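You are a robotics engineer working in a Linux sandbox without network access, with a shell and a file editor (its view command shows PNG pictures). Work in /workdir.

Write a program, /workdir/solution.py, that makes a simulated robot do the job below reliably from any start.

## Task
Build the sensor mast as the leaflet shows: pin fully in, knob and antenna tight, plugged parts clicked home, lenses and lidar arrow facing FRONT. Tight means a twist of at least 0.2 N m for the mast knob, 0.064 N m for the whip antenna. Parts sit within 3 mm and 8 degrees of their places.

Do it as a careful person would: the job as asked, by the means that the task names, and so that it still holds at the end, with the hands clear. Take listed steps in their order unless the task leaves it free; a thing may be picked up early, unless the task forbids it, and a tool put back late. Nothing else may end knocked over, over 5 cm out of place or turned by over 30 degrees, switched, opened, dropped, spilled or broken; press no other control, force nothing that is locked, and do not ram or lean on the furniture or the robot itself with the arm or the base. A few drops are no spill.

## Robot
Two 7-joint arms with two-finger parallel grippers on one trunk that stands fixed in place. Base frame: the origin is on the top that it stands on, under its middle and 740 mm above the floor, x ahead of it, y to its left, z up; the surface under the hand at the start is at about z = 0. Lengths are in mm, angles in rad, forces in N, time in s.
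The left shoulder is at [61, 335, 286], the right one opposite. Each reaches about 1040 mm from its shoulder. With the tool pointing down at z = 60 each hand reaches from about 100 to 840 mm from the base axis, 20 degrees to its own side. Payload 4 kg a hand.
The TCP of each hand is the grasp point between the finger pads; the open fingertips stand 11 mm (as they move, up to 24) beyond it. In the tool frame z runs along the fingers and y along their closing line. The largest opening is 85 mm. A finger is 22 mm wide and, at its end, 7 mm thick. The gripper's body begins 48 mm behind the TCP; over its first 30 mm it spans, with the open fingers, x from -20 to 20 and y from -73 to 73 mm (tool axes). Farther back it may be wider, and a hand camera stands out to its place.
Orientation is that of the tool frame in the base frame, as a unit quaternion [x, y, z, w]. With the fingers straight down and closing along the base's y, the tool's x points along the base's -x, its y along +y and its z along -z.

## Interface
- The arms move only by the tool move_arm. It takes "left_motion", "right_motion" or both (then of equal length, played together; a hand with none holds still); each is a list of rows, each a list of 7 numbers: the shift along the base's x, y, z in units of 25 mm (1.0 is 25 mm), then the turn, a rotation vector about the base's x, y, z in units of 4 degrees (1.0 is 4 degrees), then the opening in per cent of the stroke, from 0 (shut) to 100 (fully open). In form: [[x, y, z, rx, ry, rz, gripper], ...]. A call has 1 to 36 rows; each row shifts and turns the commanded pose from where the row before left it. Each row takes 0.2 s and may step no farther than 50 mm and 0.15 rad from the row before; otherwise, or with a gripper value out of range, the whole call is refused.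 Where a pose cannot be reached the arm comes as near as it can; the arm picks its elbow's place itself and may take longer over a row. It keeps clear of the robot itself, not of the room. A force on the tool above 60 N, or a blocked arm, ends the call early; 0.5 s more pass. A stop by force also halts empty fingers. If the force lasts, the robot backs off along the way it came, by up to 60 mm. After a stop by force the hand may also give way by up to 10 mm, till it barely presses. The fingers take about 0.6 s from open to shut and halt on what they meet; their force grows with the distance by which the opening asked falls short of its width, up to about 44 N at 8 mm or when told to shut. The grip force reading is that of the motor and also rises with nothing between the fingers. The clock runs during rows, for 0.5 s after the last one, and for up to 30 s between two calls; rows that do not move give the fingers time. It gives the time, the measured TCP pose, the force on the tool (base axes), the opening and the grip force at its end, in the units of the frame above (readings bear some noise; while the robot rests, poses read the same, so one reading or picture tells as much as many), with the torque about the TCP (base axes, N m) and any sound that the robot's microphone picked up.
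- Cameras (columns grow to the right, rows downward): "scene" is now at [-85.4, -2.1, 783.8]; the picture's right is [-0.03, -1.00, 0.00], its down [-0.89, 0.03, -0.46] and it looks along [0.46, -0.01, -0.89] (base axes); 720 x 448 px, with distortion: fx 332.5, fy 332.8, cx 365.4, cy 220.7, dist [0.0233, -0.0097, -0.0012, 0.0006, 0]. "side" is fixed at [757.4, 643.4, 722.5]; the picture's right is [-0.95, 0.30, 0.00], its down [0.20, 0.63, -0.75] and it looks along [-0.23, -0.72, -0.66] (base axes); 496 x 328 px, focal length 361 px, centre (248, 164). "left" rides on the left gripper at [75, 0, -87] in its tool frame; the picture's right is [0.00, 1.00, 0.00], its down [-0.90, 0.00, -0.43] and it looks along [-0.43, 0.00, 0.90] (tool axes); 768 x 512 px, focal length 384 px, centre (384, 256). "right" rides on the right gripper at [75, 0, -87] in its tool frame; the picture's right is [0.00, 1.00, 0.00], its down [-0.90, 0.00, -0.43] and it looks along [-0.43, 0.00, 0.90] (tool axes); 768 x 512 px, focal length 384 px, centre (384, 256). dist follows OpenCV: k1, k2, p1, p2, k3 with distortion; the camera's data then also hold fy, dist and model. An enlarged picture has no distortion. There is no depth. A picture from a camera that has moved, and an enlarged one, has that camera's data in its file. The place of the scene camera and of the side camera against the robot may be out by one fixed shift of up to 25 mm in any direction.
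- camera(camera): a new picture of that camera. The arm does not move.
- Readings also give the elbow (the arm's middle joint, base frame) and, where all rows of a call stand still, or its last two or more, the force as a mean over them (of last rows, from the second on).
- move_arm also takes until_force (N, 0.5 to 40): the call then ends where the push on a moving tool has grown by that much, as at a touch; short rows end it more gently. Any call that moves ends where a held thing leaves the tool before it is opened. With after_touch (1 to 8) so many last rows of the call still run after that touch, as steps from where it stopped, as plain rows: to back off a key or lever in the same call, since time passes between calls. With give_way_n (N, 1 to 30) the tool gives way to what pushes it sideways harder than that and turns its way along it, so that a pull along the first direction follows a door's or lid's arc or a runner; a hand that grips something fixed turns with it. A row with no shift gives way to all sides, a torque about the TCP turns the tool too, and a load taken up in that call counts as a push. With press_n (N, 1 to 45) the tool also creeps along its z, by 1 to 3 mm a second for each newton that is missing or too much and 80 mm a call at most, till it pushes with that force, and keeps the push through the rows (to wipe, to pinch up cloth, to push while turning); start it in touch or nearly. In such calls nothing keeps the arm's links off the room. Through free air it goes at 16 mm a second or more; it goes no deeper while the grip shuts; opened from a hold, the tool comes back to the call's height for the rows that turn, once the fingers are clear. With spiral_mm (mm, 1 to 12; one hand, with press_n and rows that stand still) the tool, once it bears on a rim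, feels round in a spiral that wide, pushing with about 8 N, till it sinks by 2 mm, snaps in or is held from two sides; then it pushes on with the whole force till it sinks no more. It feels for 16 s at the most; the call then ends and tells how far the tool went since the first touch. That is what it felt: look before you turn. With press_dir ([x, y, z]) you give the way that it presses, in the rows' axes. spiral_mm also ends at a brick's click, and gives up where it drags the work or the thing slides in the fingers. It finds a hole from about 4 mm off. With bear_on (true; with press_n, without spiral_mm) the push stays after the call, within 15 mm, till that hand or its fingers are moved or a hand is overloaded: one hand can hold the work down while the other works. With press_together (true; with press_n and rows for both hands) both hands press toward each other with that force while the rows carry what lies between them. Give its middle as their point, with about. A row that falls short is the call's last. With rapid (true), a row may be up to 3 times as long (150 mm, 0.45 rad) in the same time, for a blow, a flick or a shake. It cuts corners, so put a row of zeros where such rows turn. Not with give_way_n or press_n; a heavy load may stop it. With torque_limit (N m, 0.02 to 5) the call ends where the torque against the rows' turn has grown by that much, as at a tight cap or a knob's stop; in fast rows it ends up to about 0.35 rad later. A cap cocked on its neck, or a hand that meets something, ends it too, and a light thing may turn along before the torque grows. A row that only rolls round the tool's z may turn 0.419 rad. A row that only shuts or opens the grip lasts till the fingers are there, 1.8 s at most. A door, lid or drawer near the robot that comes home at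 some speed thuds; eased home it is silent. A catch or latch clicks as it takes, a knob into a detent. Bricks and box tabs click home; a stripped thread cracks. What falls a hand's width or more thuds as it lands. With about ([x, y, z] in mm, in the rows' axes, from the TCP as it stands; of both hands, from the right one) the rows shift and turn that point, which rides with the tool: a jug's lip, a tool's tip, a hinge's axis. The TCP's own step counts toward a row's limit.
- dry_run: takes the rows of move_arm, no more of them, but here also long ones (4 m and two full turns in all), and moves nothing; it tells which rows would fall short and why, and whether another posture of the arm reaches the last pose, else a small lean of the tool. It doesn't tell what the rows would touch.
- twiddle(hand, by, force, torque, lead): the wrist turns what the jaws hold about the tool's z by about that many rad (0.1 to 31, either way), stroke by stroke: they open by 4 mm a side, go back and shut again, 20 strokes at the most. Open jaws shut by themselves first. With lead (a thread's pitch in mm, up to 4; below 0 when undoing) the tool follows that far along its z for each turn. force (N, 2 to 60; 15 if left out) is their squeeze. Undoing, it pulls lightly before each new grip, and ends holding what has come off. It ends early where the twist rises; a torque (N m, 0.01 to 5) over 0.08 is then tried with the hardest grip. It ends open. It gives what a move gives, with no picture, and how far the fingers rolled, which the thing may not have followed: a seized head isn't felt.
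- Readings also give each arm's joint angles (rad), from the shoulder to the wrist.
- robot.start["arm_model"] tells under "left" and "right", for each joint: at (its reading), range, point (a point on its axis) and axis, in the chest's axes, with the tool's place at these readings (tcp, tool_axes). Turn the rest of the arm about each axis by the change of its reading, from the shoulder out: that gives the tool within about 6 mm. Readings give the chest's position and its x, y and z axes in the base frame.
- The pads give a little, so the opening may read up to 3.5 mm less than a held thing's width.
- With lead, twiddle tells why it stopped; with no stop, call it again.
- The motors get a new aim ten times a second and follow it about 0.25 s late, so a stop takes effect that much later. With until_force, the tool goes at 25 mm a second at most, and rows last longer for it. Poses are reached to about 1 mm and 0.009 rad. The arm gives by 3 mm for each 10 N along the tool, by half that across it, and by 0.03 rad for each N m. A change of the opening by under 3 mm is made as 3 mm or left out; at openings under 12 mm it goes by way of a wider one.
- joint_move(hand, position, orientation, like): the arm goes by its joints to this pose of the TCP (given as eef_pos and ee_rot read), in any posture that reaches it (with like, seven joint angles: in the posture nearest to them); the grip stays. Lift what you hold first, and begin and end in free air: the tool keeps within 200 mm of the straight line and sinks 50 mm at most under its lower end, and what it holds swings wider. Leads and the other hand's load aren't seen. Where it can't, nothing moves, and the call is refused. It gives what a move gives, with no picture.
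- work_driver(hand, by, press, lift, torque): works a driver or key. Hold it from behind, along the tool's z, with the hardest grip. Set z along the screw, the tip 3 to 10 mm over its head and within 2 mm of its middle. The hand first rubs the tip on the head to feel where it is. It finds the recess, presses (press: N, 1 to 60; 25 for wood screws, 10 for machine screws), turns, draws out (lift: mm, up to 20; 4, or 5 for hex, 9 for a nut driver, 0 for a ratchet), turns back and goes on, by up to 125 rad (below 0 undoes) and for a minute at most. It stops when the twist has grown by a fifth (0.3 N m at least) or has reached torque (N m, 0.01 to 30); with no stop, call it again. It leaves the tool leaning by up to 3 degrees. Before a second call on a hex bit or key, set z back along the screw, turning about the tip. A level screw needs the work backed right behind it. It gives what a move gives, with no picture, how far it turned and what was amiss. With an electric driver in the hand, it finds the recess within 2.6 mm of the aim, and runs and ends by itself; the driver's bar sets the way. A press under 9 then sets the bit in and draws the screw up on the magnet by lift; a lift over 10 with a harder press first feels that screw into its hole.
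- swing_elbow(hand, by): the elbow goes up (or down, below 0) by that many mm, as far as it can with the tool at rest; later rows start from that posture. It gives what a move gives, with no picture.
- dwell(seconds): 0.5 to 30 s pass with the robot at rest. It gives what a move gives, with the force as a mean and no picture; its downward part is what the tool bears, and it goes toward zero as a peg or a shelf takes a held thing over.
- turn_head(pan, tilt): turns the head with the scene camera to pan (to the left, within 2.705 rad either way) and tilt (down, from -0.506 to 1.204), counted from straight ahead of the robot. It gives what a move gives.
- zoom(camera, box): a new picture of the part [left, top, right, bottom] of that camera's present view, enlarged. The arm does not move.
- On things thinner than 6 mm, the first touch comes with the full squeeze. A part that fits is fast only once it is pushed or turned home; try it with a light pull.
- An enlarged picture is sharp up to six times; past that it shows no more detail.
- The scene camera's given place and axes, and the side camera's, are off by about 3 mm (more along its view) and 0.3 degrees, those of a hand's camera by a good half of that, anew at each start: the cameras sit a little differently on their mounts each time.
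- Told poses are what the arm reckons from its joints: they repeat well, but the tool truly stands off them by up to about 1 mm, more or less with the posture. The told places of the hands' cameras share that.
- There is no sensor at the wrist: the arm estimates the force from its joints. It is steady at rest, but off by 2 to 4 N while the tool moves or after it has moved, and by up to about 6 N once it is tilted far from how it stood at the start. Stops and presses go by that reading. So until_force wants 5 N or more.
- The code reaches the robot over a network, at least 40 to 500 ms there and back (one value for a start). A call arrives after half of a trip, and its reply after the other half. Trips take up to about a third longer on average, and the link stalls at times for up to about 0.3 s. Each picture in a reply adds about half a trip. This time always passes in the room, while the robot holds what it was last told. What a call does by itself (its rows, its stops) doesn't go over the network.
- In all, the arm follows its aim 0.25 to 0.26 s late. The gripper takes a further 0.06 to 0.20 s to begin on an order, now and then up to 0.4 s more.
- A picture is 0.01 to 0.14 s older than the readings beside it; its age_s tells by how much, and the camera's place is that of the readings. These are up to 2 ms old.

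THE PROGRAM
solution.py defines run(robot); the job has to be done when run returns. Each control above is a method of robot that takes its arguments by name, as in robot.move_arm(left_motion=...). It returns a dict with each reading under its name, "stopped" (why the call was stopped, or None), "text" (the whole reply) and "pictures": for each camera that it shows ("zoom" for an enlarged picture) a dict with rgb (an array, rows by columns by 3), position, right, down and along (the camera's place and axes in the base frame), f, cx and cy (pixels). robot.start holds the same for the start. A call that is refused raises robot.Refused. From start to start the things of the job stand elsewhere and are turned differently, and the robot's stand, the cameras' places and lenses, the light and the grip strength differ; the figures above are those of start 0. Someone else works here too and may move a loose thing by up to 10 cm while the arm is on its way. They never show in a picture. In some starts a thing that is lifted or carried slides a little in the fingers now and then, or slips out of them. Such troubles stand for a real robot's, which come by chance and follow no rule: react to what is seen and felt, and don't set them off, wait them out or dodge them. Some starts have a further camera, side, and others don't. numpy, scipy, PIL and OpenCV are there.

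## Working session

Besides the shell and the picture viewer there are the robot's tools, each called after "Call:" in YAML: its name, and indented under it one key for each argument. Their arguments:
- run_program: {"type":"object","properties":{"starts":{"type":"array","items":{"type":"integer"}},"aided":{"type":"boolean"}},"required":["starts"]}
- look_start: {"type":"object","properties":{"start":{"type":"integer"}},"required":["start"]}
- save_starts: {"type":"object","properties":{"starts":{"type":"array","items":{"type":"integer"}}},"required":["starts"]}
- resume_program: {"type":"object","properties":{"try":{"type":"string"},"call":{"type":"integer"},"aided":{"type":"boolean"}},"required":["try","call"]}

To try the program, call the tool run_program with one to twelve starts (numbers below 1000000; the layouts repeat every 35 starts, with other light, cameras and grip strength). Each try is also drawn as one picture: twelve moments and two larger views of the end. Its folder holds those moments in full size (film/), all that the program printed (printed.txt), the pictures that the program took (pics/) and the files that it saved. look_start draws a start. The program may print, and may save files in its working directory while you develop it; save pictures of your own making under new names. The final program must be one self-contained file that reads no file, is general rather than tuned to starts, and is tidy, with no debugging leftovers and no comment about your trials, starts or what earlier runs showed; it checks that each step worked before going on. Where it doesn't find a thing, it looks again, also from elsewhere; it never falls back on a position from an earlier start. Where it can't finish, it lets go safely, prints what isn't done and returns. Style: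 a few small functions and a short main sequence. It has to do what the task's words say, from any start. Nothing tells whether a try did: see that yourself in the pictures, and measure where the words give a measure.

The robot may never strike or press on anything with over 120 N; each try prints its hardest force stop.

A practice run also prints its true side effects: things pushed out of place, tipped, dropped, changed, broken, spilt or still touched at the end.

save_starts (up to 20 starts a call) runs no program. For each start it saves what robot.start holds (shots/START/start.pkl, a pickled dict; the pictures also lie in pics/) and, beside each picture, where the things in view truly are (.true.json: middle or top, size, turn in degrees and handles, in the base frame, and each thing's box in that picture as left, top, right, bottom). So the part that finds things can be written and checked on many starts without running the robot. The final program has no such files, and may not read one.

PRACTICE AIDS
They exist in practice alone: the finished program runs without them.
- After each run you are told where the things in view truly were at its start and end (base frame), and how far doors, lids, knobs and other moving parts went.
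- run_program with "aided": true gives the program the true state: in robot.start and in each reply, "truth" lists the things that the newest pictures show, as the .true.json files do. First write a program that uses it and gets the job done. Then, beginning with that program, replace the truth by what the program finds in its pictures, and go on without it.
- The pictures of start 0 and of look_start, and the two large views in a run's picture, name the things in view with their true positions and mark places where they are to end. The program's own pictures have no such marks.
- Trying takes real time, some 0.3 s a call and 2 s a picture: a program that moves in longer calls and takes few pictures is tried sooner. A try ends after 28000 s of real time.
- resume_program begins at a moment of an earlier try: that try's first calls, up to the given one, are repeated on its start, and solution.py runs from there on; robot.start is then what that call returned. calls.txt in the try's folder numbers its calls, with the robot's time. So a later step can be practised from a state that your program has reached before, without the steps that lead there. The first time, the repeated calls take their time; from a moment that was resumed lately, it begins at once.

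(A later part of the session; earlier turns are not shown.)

```bash
cd /workdir && cat src/d_chain.py src/e_fit.py src/f_sight.py
```

```text
# ------------------------------------------------------------------ arm kinematics

class Chain:
    """Forward and inverse kinematics of one arm, for many postures at once."""

    SWIVELS = np.array([0, -0.35, 0.35, -0.75, 0.75])

    def __init__(self, model, chest):
        self.low, self.high = np.transpose(model["range"])
        self.points = carry(chest, np.array(model["point"]))
        self.axes = unit(np.array(model["axis"]) @ chest[:3, :3].T)
        self.tool = chest @ pose(Rotation.from_matrix(np.transpose(model["tool_axes"])).as_matrix(), model["tcp"])
        self.tool, self.points, self.axes = (a[0] for a in self.forward(-np.array([model["at"]])))
        self.signs = np.sign(self.axes.sum(axis=1))

    def forward(self, angles):
        """Tool poses, joint places and joint axes."""
        at = np.tile(np.eye(4), (len(angles), 1, 1))
        points, axes = [], []
        for point, axis, angle in zip(self.points, self.axes, angles.T):
            points.append(at[:, :3, :3] @ point + place(at))
            axes.append(at[:, :3, :3] @ axis)
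            spin = Rotation.from_rotvec(np.outer(angle, axis)).as_matrix()
            at = at @ pose(spin, point - spin @ point)
        return at @ self.tool, np.stack(points, 1), np.stack(axes, 1)

    def solve(self, targets, angles, rounds=8):
        """The postures nearest to the given ones, and which of them reach their targets."""
        scale = np.array([1, 1, 1, 300, 300, 300.0])
        for _ in range(rounds):
            tool, points, axes = self.forward(angles)
            miss = gap(tool, targets) * scale
            jac = np.concatenate([np.cross(axes, place(tool)[:, None] - points), axes], axis=2) * scale
            step = jac @ np.linalg.solve(np.swapaxes(jac, 1, 2) @ jac + 60 * np.eye(6), miss[..., None])
            angles = angles + np.clip(step[..., 0], -0.3, 0.3)
        return angles, (length(miss) < 1) & (self.slack(angles) > 0.06)

    def slack(self, angles):
        return np.minimum(angles - self.low, self.high - angles).min(axis=-1)

    def postures(self, targets):
        """Elbow-up postures for the targets, and the number of the target that each reaches."""
        shoulder, elbow, wrist = self.points[[1, 3, 5], 2]
        upper, fore = elbow - shoulder, wrist - elbow
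        which, swivel, flip = (a.ravel() for a in np.meshgrid(range(len(targets)), self.SWIVELS, [0, 1]))
        goal = targets[which]
        reach = place(goal) - goal[:, :3, 2] * (self.tool[2, 3] - wrist) - [*self.points[0, :2], shoulder]
        span = np.clip(length(reach), 200, upper + fore - 2)
        bend = np.arccos((span ** 2 - upper ** 2 - fore ** 2) / (2 * upper * fore))
        lean = np.arccos(unit(reach)[:, 2]) - np.arcsin(fore * np.sin(bend) / span)
        arm = (Rotation.from_rotvec(unit(reach) * swivel[:, None])
               * Rotation.from_euler("ZY", np.c_[np.arctan2(reach[:, 1], reach[:, 0]), lean]))
        hand = ((arm * Rotation.from_rotvec(np.outer(bend, Y))).inv()
                * Rotation.from_matrix(goal[:, :3, :3] @ self.tool[:3, :3].T))
        first, last = arm.as_euler("ZYZ"), hand.as_euler("ZYZ")
        for three, other in ((first, np.abs(first[:, 2]) > 2), (last, flip == 1)):
            three[other] = three[other] * [1, -1, 1] - np.pi * np.sign(three[other]) * [1, 0, 1]
        angles, good = self.solve(goal, np.c_[first, bend, last] * self.signs)
        return angles[good], which[good]

    def strain(self, angles):
        """How awkward postures are: near a joint's end, stretched, straight in the wrist, low in the elbow."""
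        elbow = self.forward(angles)[1][:, 3, 2]
        return (4 * np.maximum(0, 0.45 - self.slack(angles)) + 2 * np.maximum(0, 0.75 - angles[:, 3])
                + 3 * np.maximum(0, 0.4 - np.abs(angles[:, 5])) + 0.3 * (angles[:, 5] < 0)
                + np.maximum(0, 620 - elbow) / 300)


# ------------------------------------------------------------------ fitting shapes to pictures

# Each paint as normal spreads of log(red / green), log(green / blue) and log(green): means, then widths.
PAINTS = {
    BOARD_PAINT: [(0.2, 0.32, 4.95, 0.035, 0.045, 0.18), (0.22, 0.33, 4.7, 0.04, 0.055, 0.28)],
    MAT: [(-0.2, 0.27, 5.0, 0.045, 0.045, 0.18), (-0.19, 0.28, 4.75, 0.055, 0.055, 0.28)],
    WOOD: [(0.22, 0.4, 5.1, 0.05, 0.06, 0.3)],
    BLACK: [(0.05, 0.1, 4.35, 0.04, 0.045, 0.25), (0.08, 0.2, 3.8, 0.1, 0.11, 0.22)],
    GREY: [(0.02, 0.08, 4.75, 0.035, 0.04, 0.22), (0.07, 0.14, 4.4, 0.07, 0.07, 0.3)],
    WHITE: [(0.04, 0.11, 5.42, 0.03, 0.045, 0.12), (0.05, 0.12, 5.25, 0.03, 0.045, 0.16)],
    STEEL: [(0.06, 0.13, 5.15, 0.05, 0.07, 0.28), (0.17, 0.28, 4.8, 0.08, 0.1, 0.3)],
    BRASS: [(0.38, 0.75, 4.4, 0.08, 0.15, 0.3), (0.17, 0.45, 5.15, 0.07, 0.17, 0.25)],
    YELLOW: [(0.24, 1.3, 4.95, 0.08, 0.3, 0.32), (0.08, 0.65, 5.45, 0.07, 0.35, 0.13)],
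    ORANGE: [(0.64, 1.5, 4.7, 0.07, 0.4, 0.28), (0.48, 0.7, 4.9, 0.1, 0.25, 0.25)],
    RED: [(1.05, 0.17, 4.25, 0.24, 0.07, 0.36)],
    GREEN: [(-0.76, 0.61, 4.85, 0.09, 0.06, 0.32), (-0.48, 0.47, 5.15, 0.12, 0.07, 0.18)],
    BLUE: [(-0.26, -0.27, 4.75, 0.09, 0.1, 0.36)],
    GLASS: [(-0.25, -0.42, 4.1, 0.09, 0.18, 0.3), (-0.12, -0.1, 4.2, 0.09, 0.12, 0.35)],
    PAPER: [(0.05, 0.12, 5.25, 0.03, 0.045, 0.18), (0.04, 0.11, 4.7, 0.06, 0.06, 0.4)]}


class View:
    """A picture, the pose of its camera and the things (shape, pose) that may stand in its way."""

    def __init__(self, picture, camera, screens=()):
        self.rgb, self.focal = picture["rgb"], picture["f"]
        self.centre = np.array([picture["cx"], picture["cy"]]) - 0.5
        self.camera, self.screens = camera, list(screens)
        self.logs = cv2.GaussianBlur(np.log(self.rgb + np.float32(12)), (0, 0), 1.1)
        self.reset()

    def reset(self, known=()):
        """Frees every second pixel for searches, but for those of the screens and of known things."""
        self.free = np.pad(np.ones_like(self.rgb[2:-2:2, 2:-2:2, 0]), 1)
        for shape, at in [*self.screens, *known]:
            self.blank(shape, at)

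    @cached_property
    def slopes(self):
        across, down = (cv2.Sobel(self.logs, -1, *order) / 8 for order in ((1, 0), (0, 1)))
        return np.dstack([(across * across).sum(2), (across * down).sum(2), (down * down).sum(2)])

    @cached_property
    def likeness(self):
        """For each paint and every second pixel: from -1 (looks like the table) to 1 (looks like that paint)."""
        red, green, blue = np.moveaxis(self.logs[::2, ::2], 2, 0)
        colour = np.stack([red - green, green - blue, green])
        chance = np.array([np.mean([np.exp(-0.5 * np.square((colour - spread[:3]) / spread[3:]).sum(0))
                                    / spread[3:].prod() for spread in np.float32(PAINTS[paint])[..., None, None]], 0)
                           for paint in sorted(PAINTS)])
        rest = np.tensordot([0.5, 0.35, 0.15], chance[:3], 1) + 0.03 * chance[3:].max(0) + 0.02
        return np.float32(np.clip(np.log(chance / rest + 1e-9) / 3, -1, 1))

    def blank(self, shape, at):
        """Leaves the pixels of a known thing out of all further searches."""
        for _, hull in shape.solids:
            outline = cv2.convexHull(np.int32(self.project(carry(at, hull.points)) / 2 + 0.5))
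            cv2.fillConvexPoly(self.free, outline, 0)
            cv2.polylines(self.free, [outline], True, 0, int(2.5 * self.scale(place(at))) + 1)

    def pixels(self, points, poses=np.eye(4)[None]):
        """Where the points fall in `free`, as flat indices, when each of the poses carries them."""
        lens = np.c_[np.diag([self.focal, self.focal, 0])[:, :2], [*self.centre + 1, 2], np.zeros(3)]
        chains = np.swapaxes(lens @ inverse(self.camera) @ poses, 0, 1).astype(np.float32, order="C")
        across, down, depth = chains @ np.float32(np.c_[points, np.ones(len(points))].T)
        depth, (rows, columns) = np.maximum(depth, 1), self.free.shape
        return np.int32(np.clip(down / depth, 0, rows - 1)) * columns + np.int32(np.clip(across / depth, 0, columns - 1))

    def project(self, points):
        local = (points - place(self.camera)) @ self.camera[:3, :3]
        return local[..., :2] / np.maximum(local[..., 2:], 1) * self.focal + self.centre

    def scale(self, point):
        """Pixels for each mm at a point."""
        return self.focal / max((point - place(self.camera)) @ self.camera[:3, 2], 30)

    def sees(self, points):
        seen = between(self.project(points), 3, np.array(self.rgb.shape[1::-1]) - 4)
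        for shape, at in self.screens:
            back = inverse(at)
            eye, local = place(back @ self.camera), carry(back, points)
            near = seen & (length(np.cross(unit(local - eye), shape.middle - eye)) < shape.radius)
            if near.any():
                seen[near] = ~shape.hides(eye, local[near])
        return seen


def sample(image, pixels):
    return cv2.remap(image, pixels.astype(np.float32), None, cv2.INTER_LINEAR)


def edge_pull(shape, at, view, reach):
    """How the picture's edges within about `reach` mm pull on a shape: the normal equations for a
    step of its pose, and how well each of its visible edge points is matched."""
    points, along = shape.edges_seen(place(inverse(at) @ view.camera))
    points, along = carry(at, points), along @ at[:3, :3].T
    seen = view.sees(points)
    if seen.sum() < 8:
        return np.zeros((6, 6)), np.zeros(6), np.zeros(1)
    points, along, scale = points[seen], along[seen], view.scale(points[seen].mean(0))
    pixels = view.project(points)
    normal = unit(view.project(points + 0.1 * along) - pixels)[:, ::-1] * [1, -1]
    spread = max(reach * scale, 1.0)
    offsets = np.arange(-int(2.5 * spread) - 2, int(2.5 * spread) + 3)
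    xx, xy, yy = np.moveaxis(sample(view.slopes, pixels[:, None] + normal[:, None] * offsets[:, None]), 2, 0)
    energy = xx * normal[:, :1] ** 2 + 2 * xy * normal[:, :1] * normal[:, 1:] + yy * normal[:, 1:] ** 2
    slope = np.sqrt(np.maximum(4 * energy - 3 * (xx + yy), 0))
    before, peak, after = slope[:, :-2], slope[:, 1:-1], slope[:, 2:]
    where = offsets[1:-1] + np.clip((after - before) / np.maximum(4 * peak - 2 * before - 2 * after, 1e-9), -1, 1)
    weight = ((peak > before) & (peak >= after)) * peak ** 3 / (peak ** 3 + 0.022 ** 3)
    weight = weight * np.exp(-0.5 * (where / spread) ** 2)
    total = weight.sum(1)
    miss = (weight * where).sum(1) / (total + 1e-9) / scale
    pull = np.stack([np.sum((view.project(points + 0.1 * axis) - pixels) * normal, 1) for axis in (X, Y, Z)], 1)
    jac = np.c_[pull, np.cross(points - place(at), pull)] * 10 / scale
    trust = total / (total + 0.15) / (0.3 + reach) ** 2
    return jac.T @ (jac * trust[:, None]), jac.T @ (trust * miss), weight.max(1)


def adjust(shape, at, views, links, doubt, reach):
    """Finds unknowns of the given doubt that bring the shape onto the edges of all views; each view's
    link turns the unknowns into a step of the pose. Gives them and how well each edge point matches."""
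    unknowns, prior = np.zeros(len(doubt)), np.diag(1 / np.square(doubt))
    for now in [*np.geomspace(reach, 0.25, int(4 * np.log2(reach / 0.25)) + 2), 0.25]:
        pulls = [edge_pull(shape, nudge(at, link @ unknowns), view, now) for view, link in zip(views, links)]
        matrix = prior + sum(link.T @ pull[0] @ link for pull, link in zip(pulls, links))
        vector = sum(link.T @ pull[1] for pull, link in zip(pulls, links)) - prior @ unknowns
        unknowns += np.linalg.solve(matrix, vector)
    return unknowns, np.concatenate([pull[2] for pull in pulls])


def fit(shape, at, views, reach=2.0, doubt=(5, 5, 5, 0.2, 0.2, 0.2), axes=np.eye(3)):
    """Refines a pose whose doubt is given along `axes`; each further view may itself be a little off."""
    spare = np.eye(3 * len(views))[:, 3:]
    links = [np.c_[np.kron(np.eye(2), axes), np.eye(6, 3) @ spare[3 * k:3 * k + 3]] for k in range(len(views))]
    unknowns, matches = adjust(shape, at, views, links, np.r_[doubt, [0.4] * spare.shape[1]], reach)
    return nudge(at, np.mean(links, 0) @ unknowns), matches


# ------------------------------------------------------------------ recognising things

def paint_score(shape, poses, views):
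    """For each pose, the area that the shape explains better than the table does, and its whole area."""
    total, back = np.zeros((2, len(poses))), inverse(poses)
    for view in views:
        pixels = view.pixels(shape.skin, poses)
        likeness = view.likeness.take(pixels + shape.paints * view.free.size) * view.free.take(pixels)
        area = shape.skin_seen(place(back @ view.camera))
        total += [np.sum(area * likeness, 1), area.sum(1)]
    return total


def distinct(poses, twins):
    """Which poses differ from all those before them."""
    z_alike, x_alike = (poses[:, :3, axis] @ poses[:, :3, axis].T for axis in (2, 0))
    x_alike = np.abs(np.sin(np.arccos(np.clip(x_alike, -1, 1)) * twins / 2)) < 0.13 * twins
    near = length(place(poses)[:, None] - place(poses)) < 10
    return ~np.triu((z_alike > 0.97) & x_alike & near, 1).any(0)


def search(shape, poses, views, wobble, twins=1, effort=300):
    """Lets the best of the given poses climb to where the shape's paints suit the views; best first."""
    dice, pivot = np.random.default_rng(0), shift(shape.middle)
    scores = np.concatenate([paint_score(shape.rough, batch, views)[0]
                             for batch in np.array_split(poses, len(poses) // 2000 + 1)])
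    for keep, size in zip(np.geomspace(effort / 2, effort / 20, 14).astype(int), np.geomspace(1, 0.12, 14)):
        poses = poses[np.argsort(-scores)[:2 * keep]]
        poses = poses[distinct(poses, twins)][:keep]
        brood = 3 * effort // len(poses)
        steps = dice.normal(size=(len(poses) * brood, 6)) * wobble * size
        steps[::brood] = 0
        trials = nudge(np.repeat(poses @ pivot, brood, 0), steps) @ inverse(pivot)
        lowest = trials[:, 2, 3] + (trials[:, 2, :3] @ shape.corners.T).min(1)
        trials[:, 2, 3] += np.clip(lowest, -1, 22) - lowest
        scores = paint_score(shape, trials, views)[0]
        best = scores.reshape(-1, brood).argmax(1) + np.arange(len(poses)) * brood
        poses, scores = trials[best], scores[best]
    poses = poses[np.argsort(-scores)]
    return poses[distinct(poses, twins)]


def best_fit(shape, poses, views, **options):
    """Fits each pose to the edges, and gives the one that suits best with its share of matched edges."""
    poses, matches = zip(*[fit(shape, at, views, **options) for at in poses])
    explained, whole = paint_score(shape, np.array(poses), views)
    edges = np.array([np.sum(match - 0.3) for match in matches]) / max(map(len, matches))
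    best = np.argmax(explained / whole.max() + 1.5 * edges)
    return poses[best], matches[best].mean()


def spots(kind, views, kit):
    """Where on the table the views show a blot of the kind's paints, and how clearly; the clearest first."""
    found = []
    for height in kind.heights:
        points = carry(kit, grid(np.arange(-520, 560, 3), np.arange(-230, 300, 3), height))
        marked, free = 0, np.float32(0.3)
        for view in views:
            pixels = view.pixels(points.reshape(-1, 3)).reshape(points.shape[:2])
            marked += (np.maximum(view.likeness[list(kind.marks)].max(0), 0) * view.free).take(pixels)
            free += view.free.take(pixels)
        inner, outer = (np.divide(*(cv2.GaussianBlur(image, (0, 0), kind.blot * size) for image in (marked, free)))
                        for size in (0.2, 0.55))
        blots = inner - 1.3 * outer
        peaks = (blots == cv2.dilate(blots, np.ones((int(kind.blot) | 1,) * 2))) & (blots > 0.12)
        found += zip(blots[peaks], points[peaks])
    return sorted(found, key=lambda spot: -spot[0])


def guesses(kind, spot, views, effort=300):
    """The poses in which a part may rest on a level top at the spot."""
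    poses = product(turn(Z, np.arange(0, 360, 15)), kind.shape.lies)
    poses[:, :3, 3] += (spot - place(poses @ shift(kind.heart))) * [1, 1, 0] + 8 * Z
    return search(kind.shape, poses, views, [*[kind.shape.radius / 8] * 3, 0, 0, 0.15], kind.twins, effort)


def evidence(shape, at, views):
    """How well the views bear a pose out, by its paints, by its edges and by bare table around it."""
    total, count = 0, 0.7
    for view in views:
        seen = view.free.take(view.pixels(shape.rough.skin, at[None])).mean()
        explained, whole = paint_score(shape, at[None], [view])[:, 0]
        total, count = total + explained / whole + 2 * seen * (edge_pull(shape, at, view, 1.5)[2].mean() - 0.3), count + seen
    return total / count


def locate(kind, views, kit):
    """The rough pose of the likeliest part of a kind in views of the whole table, or None."""
    found = [(0.2, kit @ MAST_STAND)] if kind.shape is MAST else []
    for clearness, spot in spots(kind, views, kit)[:4]:
        near = [view for view in views if view.free.take(view.pixels(spot[None]))]
        if near:
            found.append((clearness, best_fit(kind.shape, guesses(kind, spot, near, 100)[:2], near)[0]))
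    merits = [clearness + evidence(kind.shape, at, views) for clearness, at in found]
    DEBUG.append((kind.name, [(c, m, at) for (c, at), m in zip(found, merits)]))
    return found[np.argmax(merits)][1] if max(merits, default=0) > 0.5 else None


DEBUG = []


def recognise(kind, rough, views):
    """The pose of a part in close views, and the share of its edges that they bear out."""
    shape, heart = kind.shape, shift(kind.heart)
    resting = guesses(kind, place(rough @ heart), views)
    tumbled = product(shift(place(resting[0] @ heart)), LEANS, turn(Z, np.arange(0, 360 / kind.twins, 20)))
    tumbled = search(shape, tumbled @ inverse(heart), views, np.repeat([shape.radius / 8, 0.15], 3), kind.twins)
    at, _ = best_fit(shape, [rough, *resting[:4], *tumbled[:4]], views)
    flips = at @ heart @ pose(Rotation.create_group("O").as_matrix()) @ inverse(heart)
    flips = search(shape, flips, views, np.repeat([shape.radius / 8, 0], 3), kind.twins, 160)
    return best_fit(shape, [at, *flips[:6]], views)


def find_standing(shape, views, pitch):
    """The likeliest poses of a large thing that stands upright somewhere on the table."""
    places = shift(grid(np.arange(50, 900, pitch), np.arange(-600, 600, pitch)))
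    poses = product(places, turn(Z, np.arange(0, 360, 20)))
    return search(shape, poses, views, [pitch / 3, pitch / 3, 0, 0, 0, 0.1], effort=200)
```

```bash
cd /workdir && cat src/g_hand.py src/h_bench.py
```

```text
# ------------------------------------------------------------------ the robot's hands

class Trouble(Exception):
    """A step did not go as planned."""


class NoWay(Trouble):
    """An arm has no free way to its goal."""


def clearance(obstacles, points, within=30, table=True):
    """How far points (any array of them) lie from the table and the obstacles."""
    flat = points.reshape(-1, 3)
    out, low, high = np.minimum(flat[:, 2] + (0 if table else np.inf), within), flat.min(0), flat.max(0)
    for shape, at in obstacles:
        middle = carry(at, shape.middle[None])
        if length(middle - np.clip(middle, low, high))[0] < shape.radius + within:
            out = np.minimum(out, shape.distance(carry(inverse(at), flat), within))
    return out.reshape(points.shape[:-1])


@lru_cache(64)
def gripper_points(opening):
    """Points on the gripper, and the extra room that each of them wants."""
    y, z = opening / 2, tip(opening)
    ends = [(x, side * (y + out), z - back - (x / 9.4) ** 8) for x in (-10.7, -8, -3, 3, 8, 10.7)
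            for side in (-1, 1) for out in (0, 6.5) for back in (0, 9, 20)]
    points = np.vstack([ends, fingers(opening).corners[-64:], fingers(opening).skin[::2], PALM.skin[::2],
                        PALM.corners[::2]])
    return points, np.clip((z - 20 - points[:, 2]) / 8, 0, 8)


class Hand:
    """One arm with its gripper and camera."""

    def __init__(self, robot, name, readings):
        self.robot, self.name, self.readings = robot, name, readings
        chest = pose(np.transpose(readings["chest axes"]), readings["chest position"])
        self.chain = Chain(readings["arm_model"][name], chest)
        self.shoulder = self.chain.points[1]
        self.mount = MOUNT
        aside = over(380, np.sign(self.shoulder[1]) * 570, 430) @ turn(Z, np.arange(0, 360, 30)) @ turn(Y, 180)
        rests = self.chain.postures(aside)[0]
        self.rest = rests[np.argmin(self.chain.strain(rests) + 0.2 * np.abs(rests[:, [2, 4, 6]]).sum(1))]
        self.opening = FULL_OPENING
        self.load = None  # the part that it holds
        self.held = None  # that part's pose in the tool

    def read(self, what):
        return np.array(self.readings[f"{self.name}_{what}"], float)

    @property
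    def tool(self):
        return pose(Rotation.from_quat(self.read("ee_rot")).as_matrix(), self.read("eef_pos"))

    @property
    def angles(self):
        return self.read("joint angles")

    @property
    def width(self):
        return float(self.read("grip_width"))

    @property
    def parked(self):
        return np.abs(self.angles - self.rest).max() < 0.15

    def body(self, angles=None):
        """The arm and gripper as obstacles."""
        tool, joints, _ = (a[0] for a in self.chain.forward(np.array([self.angles if angles is None else angles])))
        ball = 58 * unit(np.array([way for way in itertools.product((-1, 0, 1), repeat=3) if any(way)], float))
        links = [(WHITE, ConvexHull(np.vstack([joints[a] + ball, joints[b] + ball])))
                 for a, b in ((1, 3), (3, 5), (5, 6))]
        return [(Shape(links, spacing=150), np.eye(4)), (PALM, tool), (fingers(round(self.width)), tool)]

    def arm_room(self, obstacles, angles):
        joints = self.chain.forward(angles)[1]
        spine = np.concatenate([np.linspace(joints[:, a], joints[:, b], count, axis=1)
                                for a, b, count in ((2, 3, 5), (3, 5, 8), (5, 6, 5))], axis=1)
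        return (clearance(obstacles, spine, 90) - np.r_[[56] * 14, 50, 44, 40, 40]).min(1)

    def room(self, obstacles, angles):
        """How near the arm, its gripper and its load come to anything in each posture."""
        points, extra = gripper_points(round(self.width))
        if self.load:
            skin = carry(self.held, self.load.kind.shape.rough.skin)
            points, extra = np.vstack([points, skin]), np.r_[extra, np.zeros(len(skin))]
        hand_room = (clearance(obstacles, carry(self.chain.forward(angles)[0], points)) - extra).min(1)
        return np.minimum(hand_room, self.arm_room(obstacles, angles))

    def call(self, control, **arguments):
        reply = getattr(self.robot, control)(**arguments)
        self.readings.update(reply)
        if self.load and ("left the tool" in (reply["stopped"] or "") or self.width < 5):
            self.load.at, self.load = None, None
            raise Trouble("it slipped out of the fingers")
        return reply

    def glide(self, step, stride=25, rest=0, **options):
        """Shifts (and turns) the tool straight by `step`, `stride` mm a row, then stands for `rest` rows."""
        step = np.r_[step, 0, 0, 0][:6]
        count = min(36 - rest, int(np.ceil(max(length(step[:3]) / stride, length(step[3:]) / 0.12, 1))))
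        percent = float(np.clip(100 * self.opening / FULL_OPENING, 0, 100))
        row = (step / count / np.repeat([25, 4 * DEG], 3)).tolist()
        rows = [row + [percent]] * count + [[0] * 6 + [percent]] * rest
        return self.call("move_arm", **{f"{self.name}_motion": rows}, **options)

    def grip(self, opening):
        self.opening = opening
        return self.glide(np.zeros(3))

    def swing(self, angles):
        """Goes to a posture by the joints; a refused move is made in halves, a short one as a glide."""
        tool = self.chain.forward(angles[None])[0][0]
        try:
            reply = self.call("joint_move", hand=self.name, position=place(tool).tolist(), like=angles.tolist(),
                              orientation=Rotation.from_matrix(tool[:3, :3]).as_quat().tolist())
        except self.robot.Refused:
            if np.abs(angles - self.angles).max() > 0.4 and length(gap(self.tool, tool) / [40, 40, 40, .2, .2, .2]) > 1:
                self.swing((self.angles + angles) / 2)
                return self.swing(angles)
            reply = self.glide(gap(self.tool, tool))
        if reply["stopped"]:
            raise Trouble(reply["stopped"])

    def look(self, screens=(), point=None, size=None):
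        """A view from the hand's camera: all of it, or `size` mm around a point."""
        if point is None:
            picture = self.robot.camera(camera=self.name)["pictures"][self.name]
        else:
            whole = self.robot.start["pictures"][self.name]
            frame = np.array(whole["rgb"].shape[1::-1], float)
            *across, depth = place(inverse(self.tool @ self.mount) @ shift(point))
            half = frame / 2 * np.clip(size * whole["f"] / depth / frame[1], 1 / 6, 0.98)
            middle = np.array(across) * whole["f"] / depth + [whole["cx"], whole["cy"]]
            middle = np.clip(middle, half + 1, frame - half - 1)
            box = np.r_[middle - half, middle + half].tolist()
            picture = self.robot.zoom(camera=self.name, box=box)["pictures"]["zoom"]
        axes = Rotation.from_matrix(np.transpose([picture[axis] for axis in ("right", "down", "along")])).as_matrix()
        tool = pose(axes @ MOUNT[:3, :3].T, self.read("eef_pos"))
        return View(picture, tool @ self.mount, [(fingers(round(self.width)), tool), *screens])

    def calibrate(self):
        """Finds where the camera truly sits on the gripper, from how it sees the open pads."""
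        pictures = (self.robot.start["pictures"], self.robot.camera(camera=self.name)["pictures"])
        shape, views = Shape(pads(self.width)), [View(some[self.name], MOUNT) for some in pictures]
        fits = [fit(shape, guess, views, 1.5, (3, 3, 3, 1e-4, 1e-4, 1e-4))
                for guess in shift(2.5 * np.vstack([0 * X, np.eye(3), -np.eye(3)]))]
        self.mount = inverse(max(fits, key=lambda found: found[1].mean())[0]) @ MOUNT


def dense(postures):
    return np.vstack([np.linspace(a, b, int(np.abs((b - a) * [3, 3, 2, 2, 1, 1, 0.5]).max() / 0.07) + 2)
                      for a, b in zip(postures, postures[1:])])


def ways(hand, goal):
    """Lists of postures that lead to the goal, the lowest first; a load is kept over the straight line."""
    start = hand.angles
    here, there = place(hand.chain.forward(np.array([start, goal]))[0])
    if not hand.load:
        yield np.array([start, goal])
    legs = int(max(length(there - here) / 260, np.abs(goal - start)[:6].max() / 1.0)) + 1
    for lift in (0, 40, 90, 160, 260):
        for ends in ((), (0,), (1,), (0, 1)):
            share = np.sort(np.r_[np.arange(1, legs + (legs == 1 and lift > 0)) / max(legs, 2), ends])[:, None]
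            middle = start + share * (goal - start)
            if len(share):
                tools = hand.chain.forward(middle)[0]
                tools[:, :3, 3] = here + share * (there - here)
                tools[:, 2, 3] = max(here[2], there[2]) + lift
                middle = np.clip(hand.chain.solve(tools, middle)[0], hand.chain.low + 0.1, hand.chain.high - 0.1)
            yield np.vstack([start, middle, goal])


def route(hand, goal, obstacles):
    wanted = min(14, *(hand.room(obstacles, np.array([hand.angles, goal])) - 2))
    return next((way[1:] for way in ways(hand, goal) if hand.room(obstacles, dense(way)).min() > wanted), None)


def travel(hand, goal, obstacles):
    way = route(hand, goal, obstacles)
    if way is None:
        raise NoWay(f"no free way for the {hand.name} arm")
    for angles in way:
        if np.abs(angles - hand.angles).max() > 0.015:
            hand.swing(angles)


def viewpoints(hand, point, distance, sights, obstacles):
    """Free postures, the handiest first, from which the camera sees the point along one of the sights."""
    if not len(sights):
        return
    upright = [Rotation.align_vectors([sight], [[-0.42, 0, 0.91]])[0].as_matrix() for sight in sights]
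    spins = np.array([turn(sight, np.arange(0, 360, 30))[:, :3, :3] @ base for sight, base in zip(sights, upright)])
    tools = pose(spins, point - distance * sights[:, None] - spins @ place(hand.mount)).reshape(-1, 4, 4)
    angles, _ = hand.chain.postures(tools)
    if len(angles):
        angles = angles[np.argsort(hand.chain.strain(angles) + 0.7 * np.abs(angles - hand.angles).max(1))]
        for batch in np.array_split(angles, len(angles) // 40 + 1):
            yield from batch[hand.room(obstacles, batch) > 20]


def open_sights(point, sights, obstacles):
    """The lines of sight to a point that nothing stands in."""
    return sights[clearance(obstacles, point - sights[:, None] * np.arange(70, 300, 15)[:, None]).min(1) > 18]


def cone(*tilts):
    """Lines of sight that lean from straight down by the given angles, all round."""
    return np.array([(turn(Z, heading) @ turn(Y, tilt))[:3, :3] @ -Z
                     for tilt in tilts for heading in range(0, 360, 45 if tilt else 360)])


# ------------------------------------------------------------------ what lies where

@dataclass(eq=False)
class Part:
    kind: Kind
    at: np.ndarray = None  # None while its place is not known
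    fitted: bool = False

    @property
    def middle(self):
        return place(self.at @ shift(self.kind.shape.middle))


class Bench:
    """The two hands, and all that they have seen of the table."""

    UNSEEN = [(Shape([prism(MAT, 0, 280, 1500, 1500)], spacing=900), np.eye(4))]

    def __init__(self, robot):
        readings = dict(robot.start)
        self.hands = [Hand(robot, name, readings) for name in ("right", "left")]
        self.parts = [Part(kind) for kind in KINDS.values() for name, _, _ in STEPS if name == kind.name]
        self.kit = None
        self.fixed = [(TRUNK, np.eye(4))]
        self.ground = []

    def loose(self, name=None):
        return [part for part in self.parts if not part.fitted and name in (None, part.kind.name)]

    def host(self, name):
        """The shape and the pose of the foot or the deck."""
        return (FOOT, self.kit) if name == "foot" else (DECK, self.parts[0].at)

    def things(self, but=None):
        loads = [hand.load for hand in self.hands]
        return self.fixed + [(part.kind.shape, part.at) for part in self.parts
                             if part.at is not None and part not in (but, *loads)]

    def other(self, hand):
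        return self.hands[hand is self.hands[0]]

    def obstacles(self, but=None):
        return self.things(but) + self.ground

    def nearest_hands(self, point):
        return sorted(self.hands, key=lambda hand: abs(length((point - hand.shoulder)[:2]) - 430) + 90 * hand.parked)

    def go(self, hand, goal, more=()):
        """Takes a hand to a posture, with the other one out of its way."""
        other = self.other(hand)
        if not other.parked:
            travel(other, other.rest, self.obstacles() + hand.body() + list(more))
        travel(hand, goal, self.obstacles() + other.body() + list(more))

    def face(self, hands, point, distance, sights, more=()):
        """Turns the camera of the first hand that can do so on the point, and gives that hand."""
        for hand in hands:
            obstacles = self.obstacles() + self.other(hand).body(self.other(hand).rest) + list(more)
            for goal in itertools.islice(viewpoints(hand, point, distance, sights, obstacles), 4):
                with contextlib.suppress(NoWay):
                    self.go(hand, goal, more)
                    return hand
        raise Trouble("no hand can look there")

    def overviews(self, points, tilts=(0, 15)):
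        """Views from high up of those points that a hand can face."""
        views = []
        for point in sorted(points, key=lambda point: self.nearest_hands(point)[0].parked):
            with contextlib.suppress(Trouble):
                hand = self.face(self.nearest_hands(point), point, 530, cone(*tilts), self.UNSEEN)
                views.append(hand.look(self.fixed + self.other(hand).body()))
        return views


def find_kit(bench):
    """Finds the foot with its FRONT, and the leaflet; gives the views that it took."""
    views = []
    for places in (grid([480], [-230, 230]), grid([300, 650], [-330, 0, 330])):
        views += bench.overviews(places.reshape(-1, 3))
        rough = find_standing(FOOT_ON_BOARD, views, 30)[0] @ turn(Z, [0, 90, 180, 270])
        kit, match = best_fit(FOOT, rough, views, reach=4, doubt=ON_TABLE)
        if match > 0.5:
            break
    else:
        raise Trouble("the mast foot is not to be seen")
    bench.kit = fit(BOARD, level(kit), views, 4, ON_TABLE)[0]
    views += bench.overviews(carry(bench.kit, SURVEYS[0]))
    leaflet = best_fit(LEAFLET, find_standing(LEAFLET, views, 60)[:2], views, reach=8, doubt=ON_TABLE)[0]
    bench.fixed.append((LEAFLET, leaflet))
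    return views


SURVEYS = [np.array([[330, -20, 0], [110, 60, 0], [-110, 60, 0], [-330, -20, 0.0]]),
           grid([400, 0, -400], [-120, 140]).reshape(-1, 3)]
ON_TABLE = (9, 9, 0.01, 1e-5, 1e-5, 0.1)


def level(at):
    return over(*place(at)[:2]) @ turn(Z, np.arctan2(at[1, 0], at[0, 0]) / DEG)


def take_stock(bench, views):
    """Finds roughly where each loose part lies."""
    for part in bench.loose():
        part.at = None
    for view in views:
        view.reset([(FOOT, bench.kit), (LABEL, bench.kit)] + bench.things())
    for part in bench.loose():
        part.at = locate(part.kind, views, bench.kit)
        for view in views if part.at is not None else ():
            view.blank(part.kind.shape, part.at)


def survey(bench, thorough=False):
    """Looks the table over anew, and from further places while a part is missing."""
    views = []
    for places in SURVEYS:
        views += bench.overviews(carry(bench.kit, places))
        take_stock(bench, views)
        if not thorough and all(part.at is not None for part in bench.parts):
            break


def close_views(bench, point, size, screens):
    """Two enlarged views of a point from different sides."""
    hands, sights, views = bench.nearest_hands(point), open_sights(point, cone(0, 22, 34), screens), []
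    for _ in range(2):
        hand = bench.face(hands, point, 220 + size / 2.5, sights)
        views.append(hand.look(screens, point, size))
        sights = sights[sights @ unit(point - place(views[0].camera)) < np.cos(30 * DEG)]
        hands = [hand, bench.other(hand)]
    return views


def measure_foot(bench):
    views = close_views(bench, place(bench.kit) + 35 * Z, 190, bench.things())
    bench.kit = fit(FOOT, bench.kit, views, 3, (5, 5, 3, 1e-5, 1e-5, 0.02))[0]
    bench.fixed.append((FOOT, bench.kit))
    bench.ground = [(BOARD, level(bench.kit)), (RESTS, level(bench.kit))]


def inspect(bench, part):
    """Finds the exact pose of a loose part; where it is not as last seen, the table is searched again."""
    for search_round in range(3):
        if search_round:
            survey(bench, thorough=search_round > 1)
        if part.at is not None:
            views = close_views(bench, part.middle, 2 * part.kind.shape.radius + 55, bench.things(part))
            at, match = recognise(part.kind, part.at, views)
            if match > GOOD_MATCH:
                part.at = at
                return
    raise Trouble("it is not to be found")


GOOD_MATCH = 0.4
```

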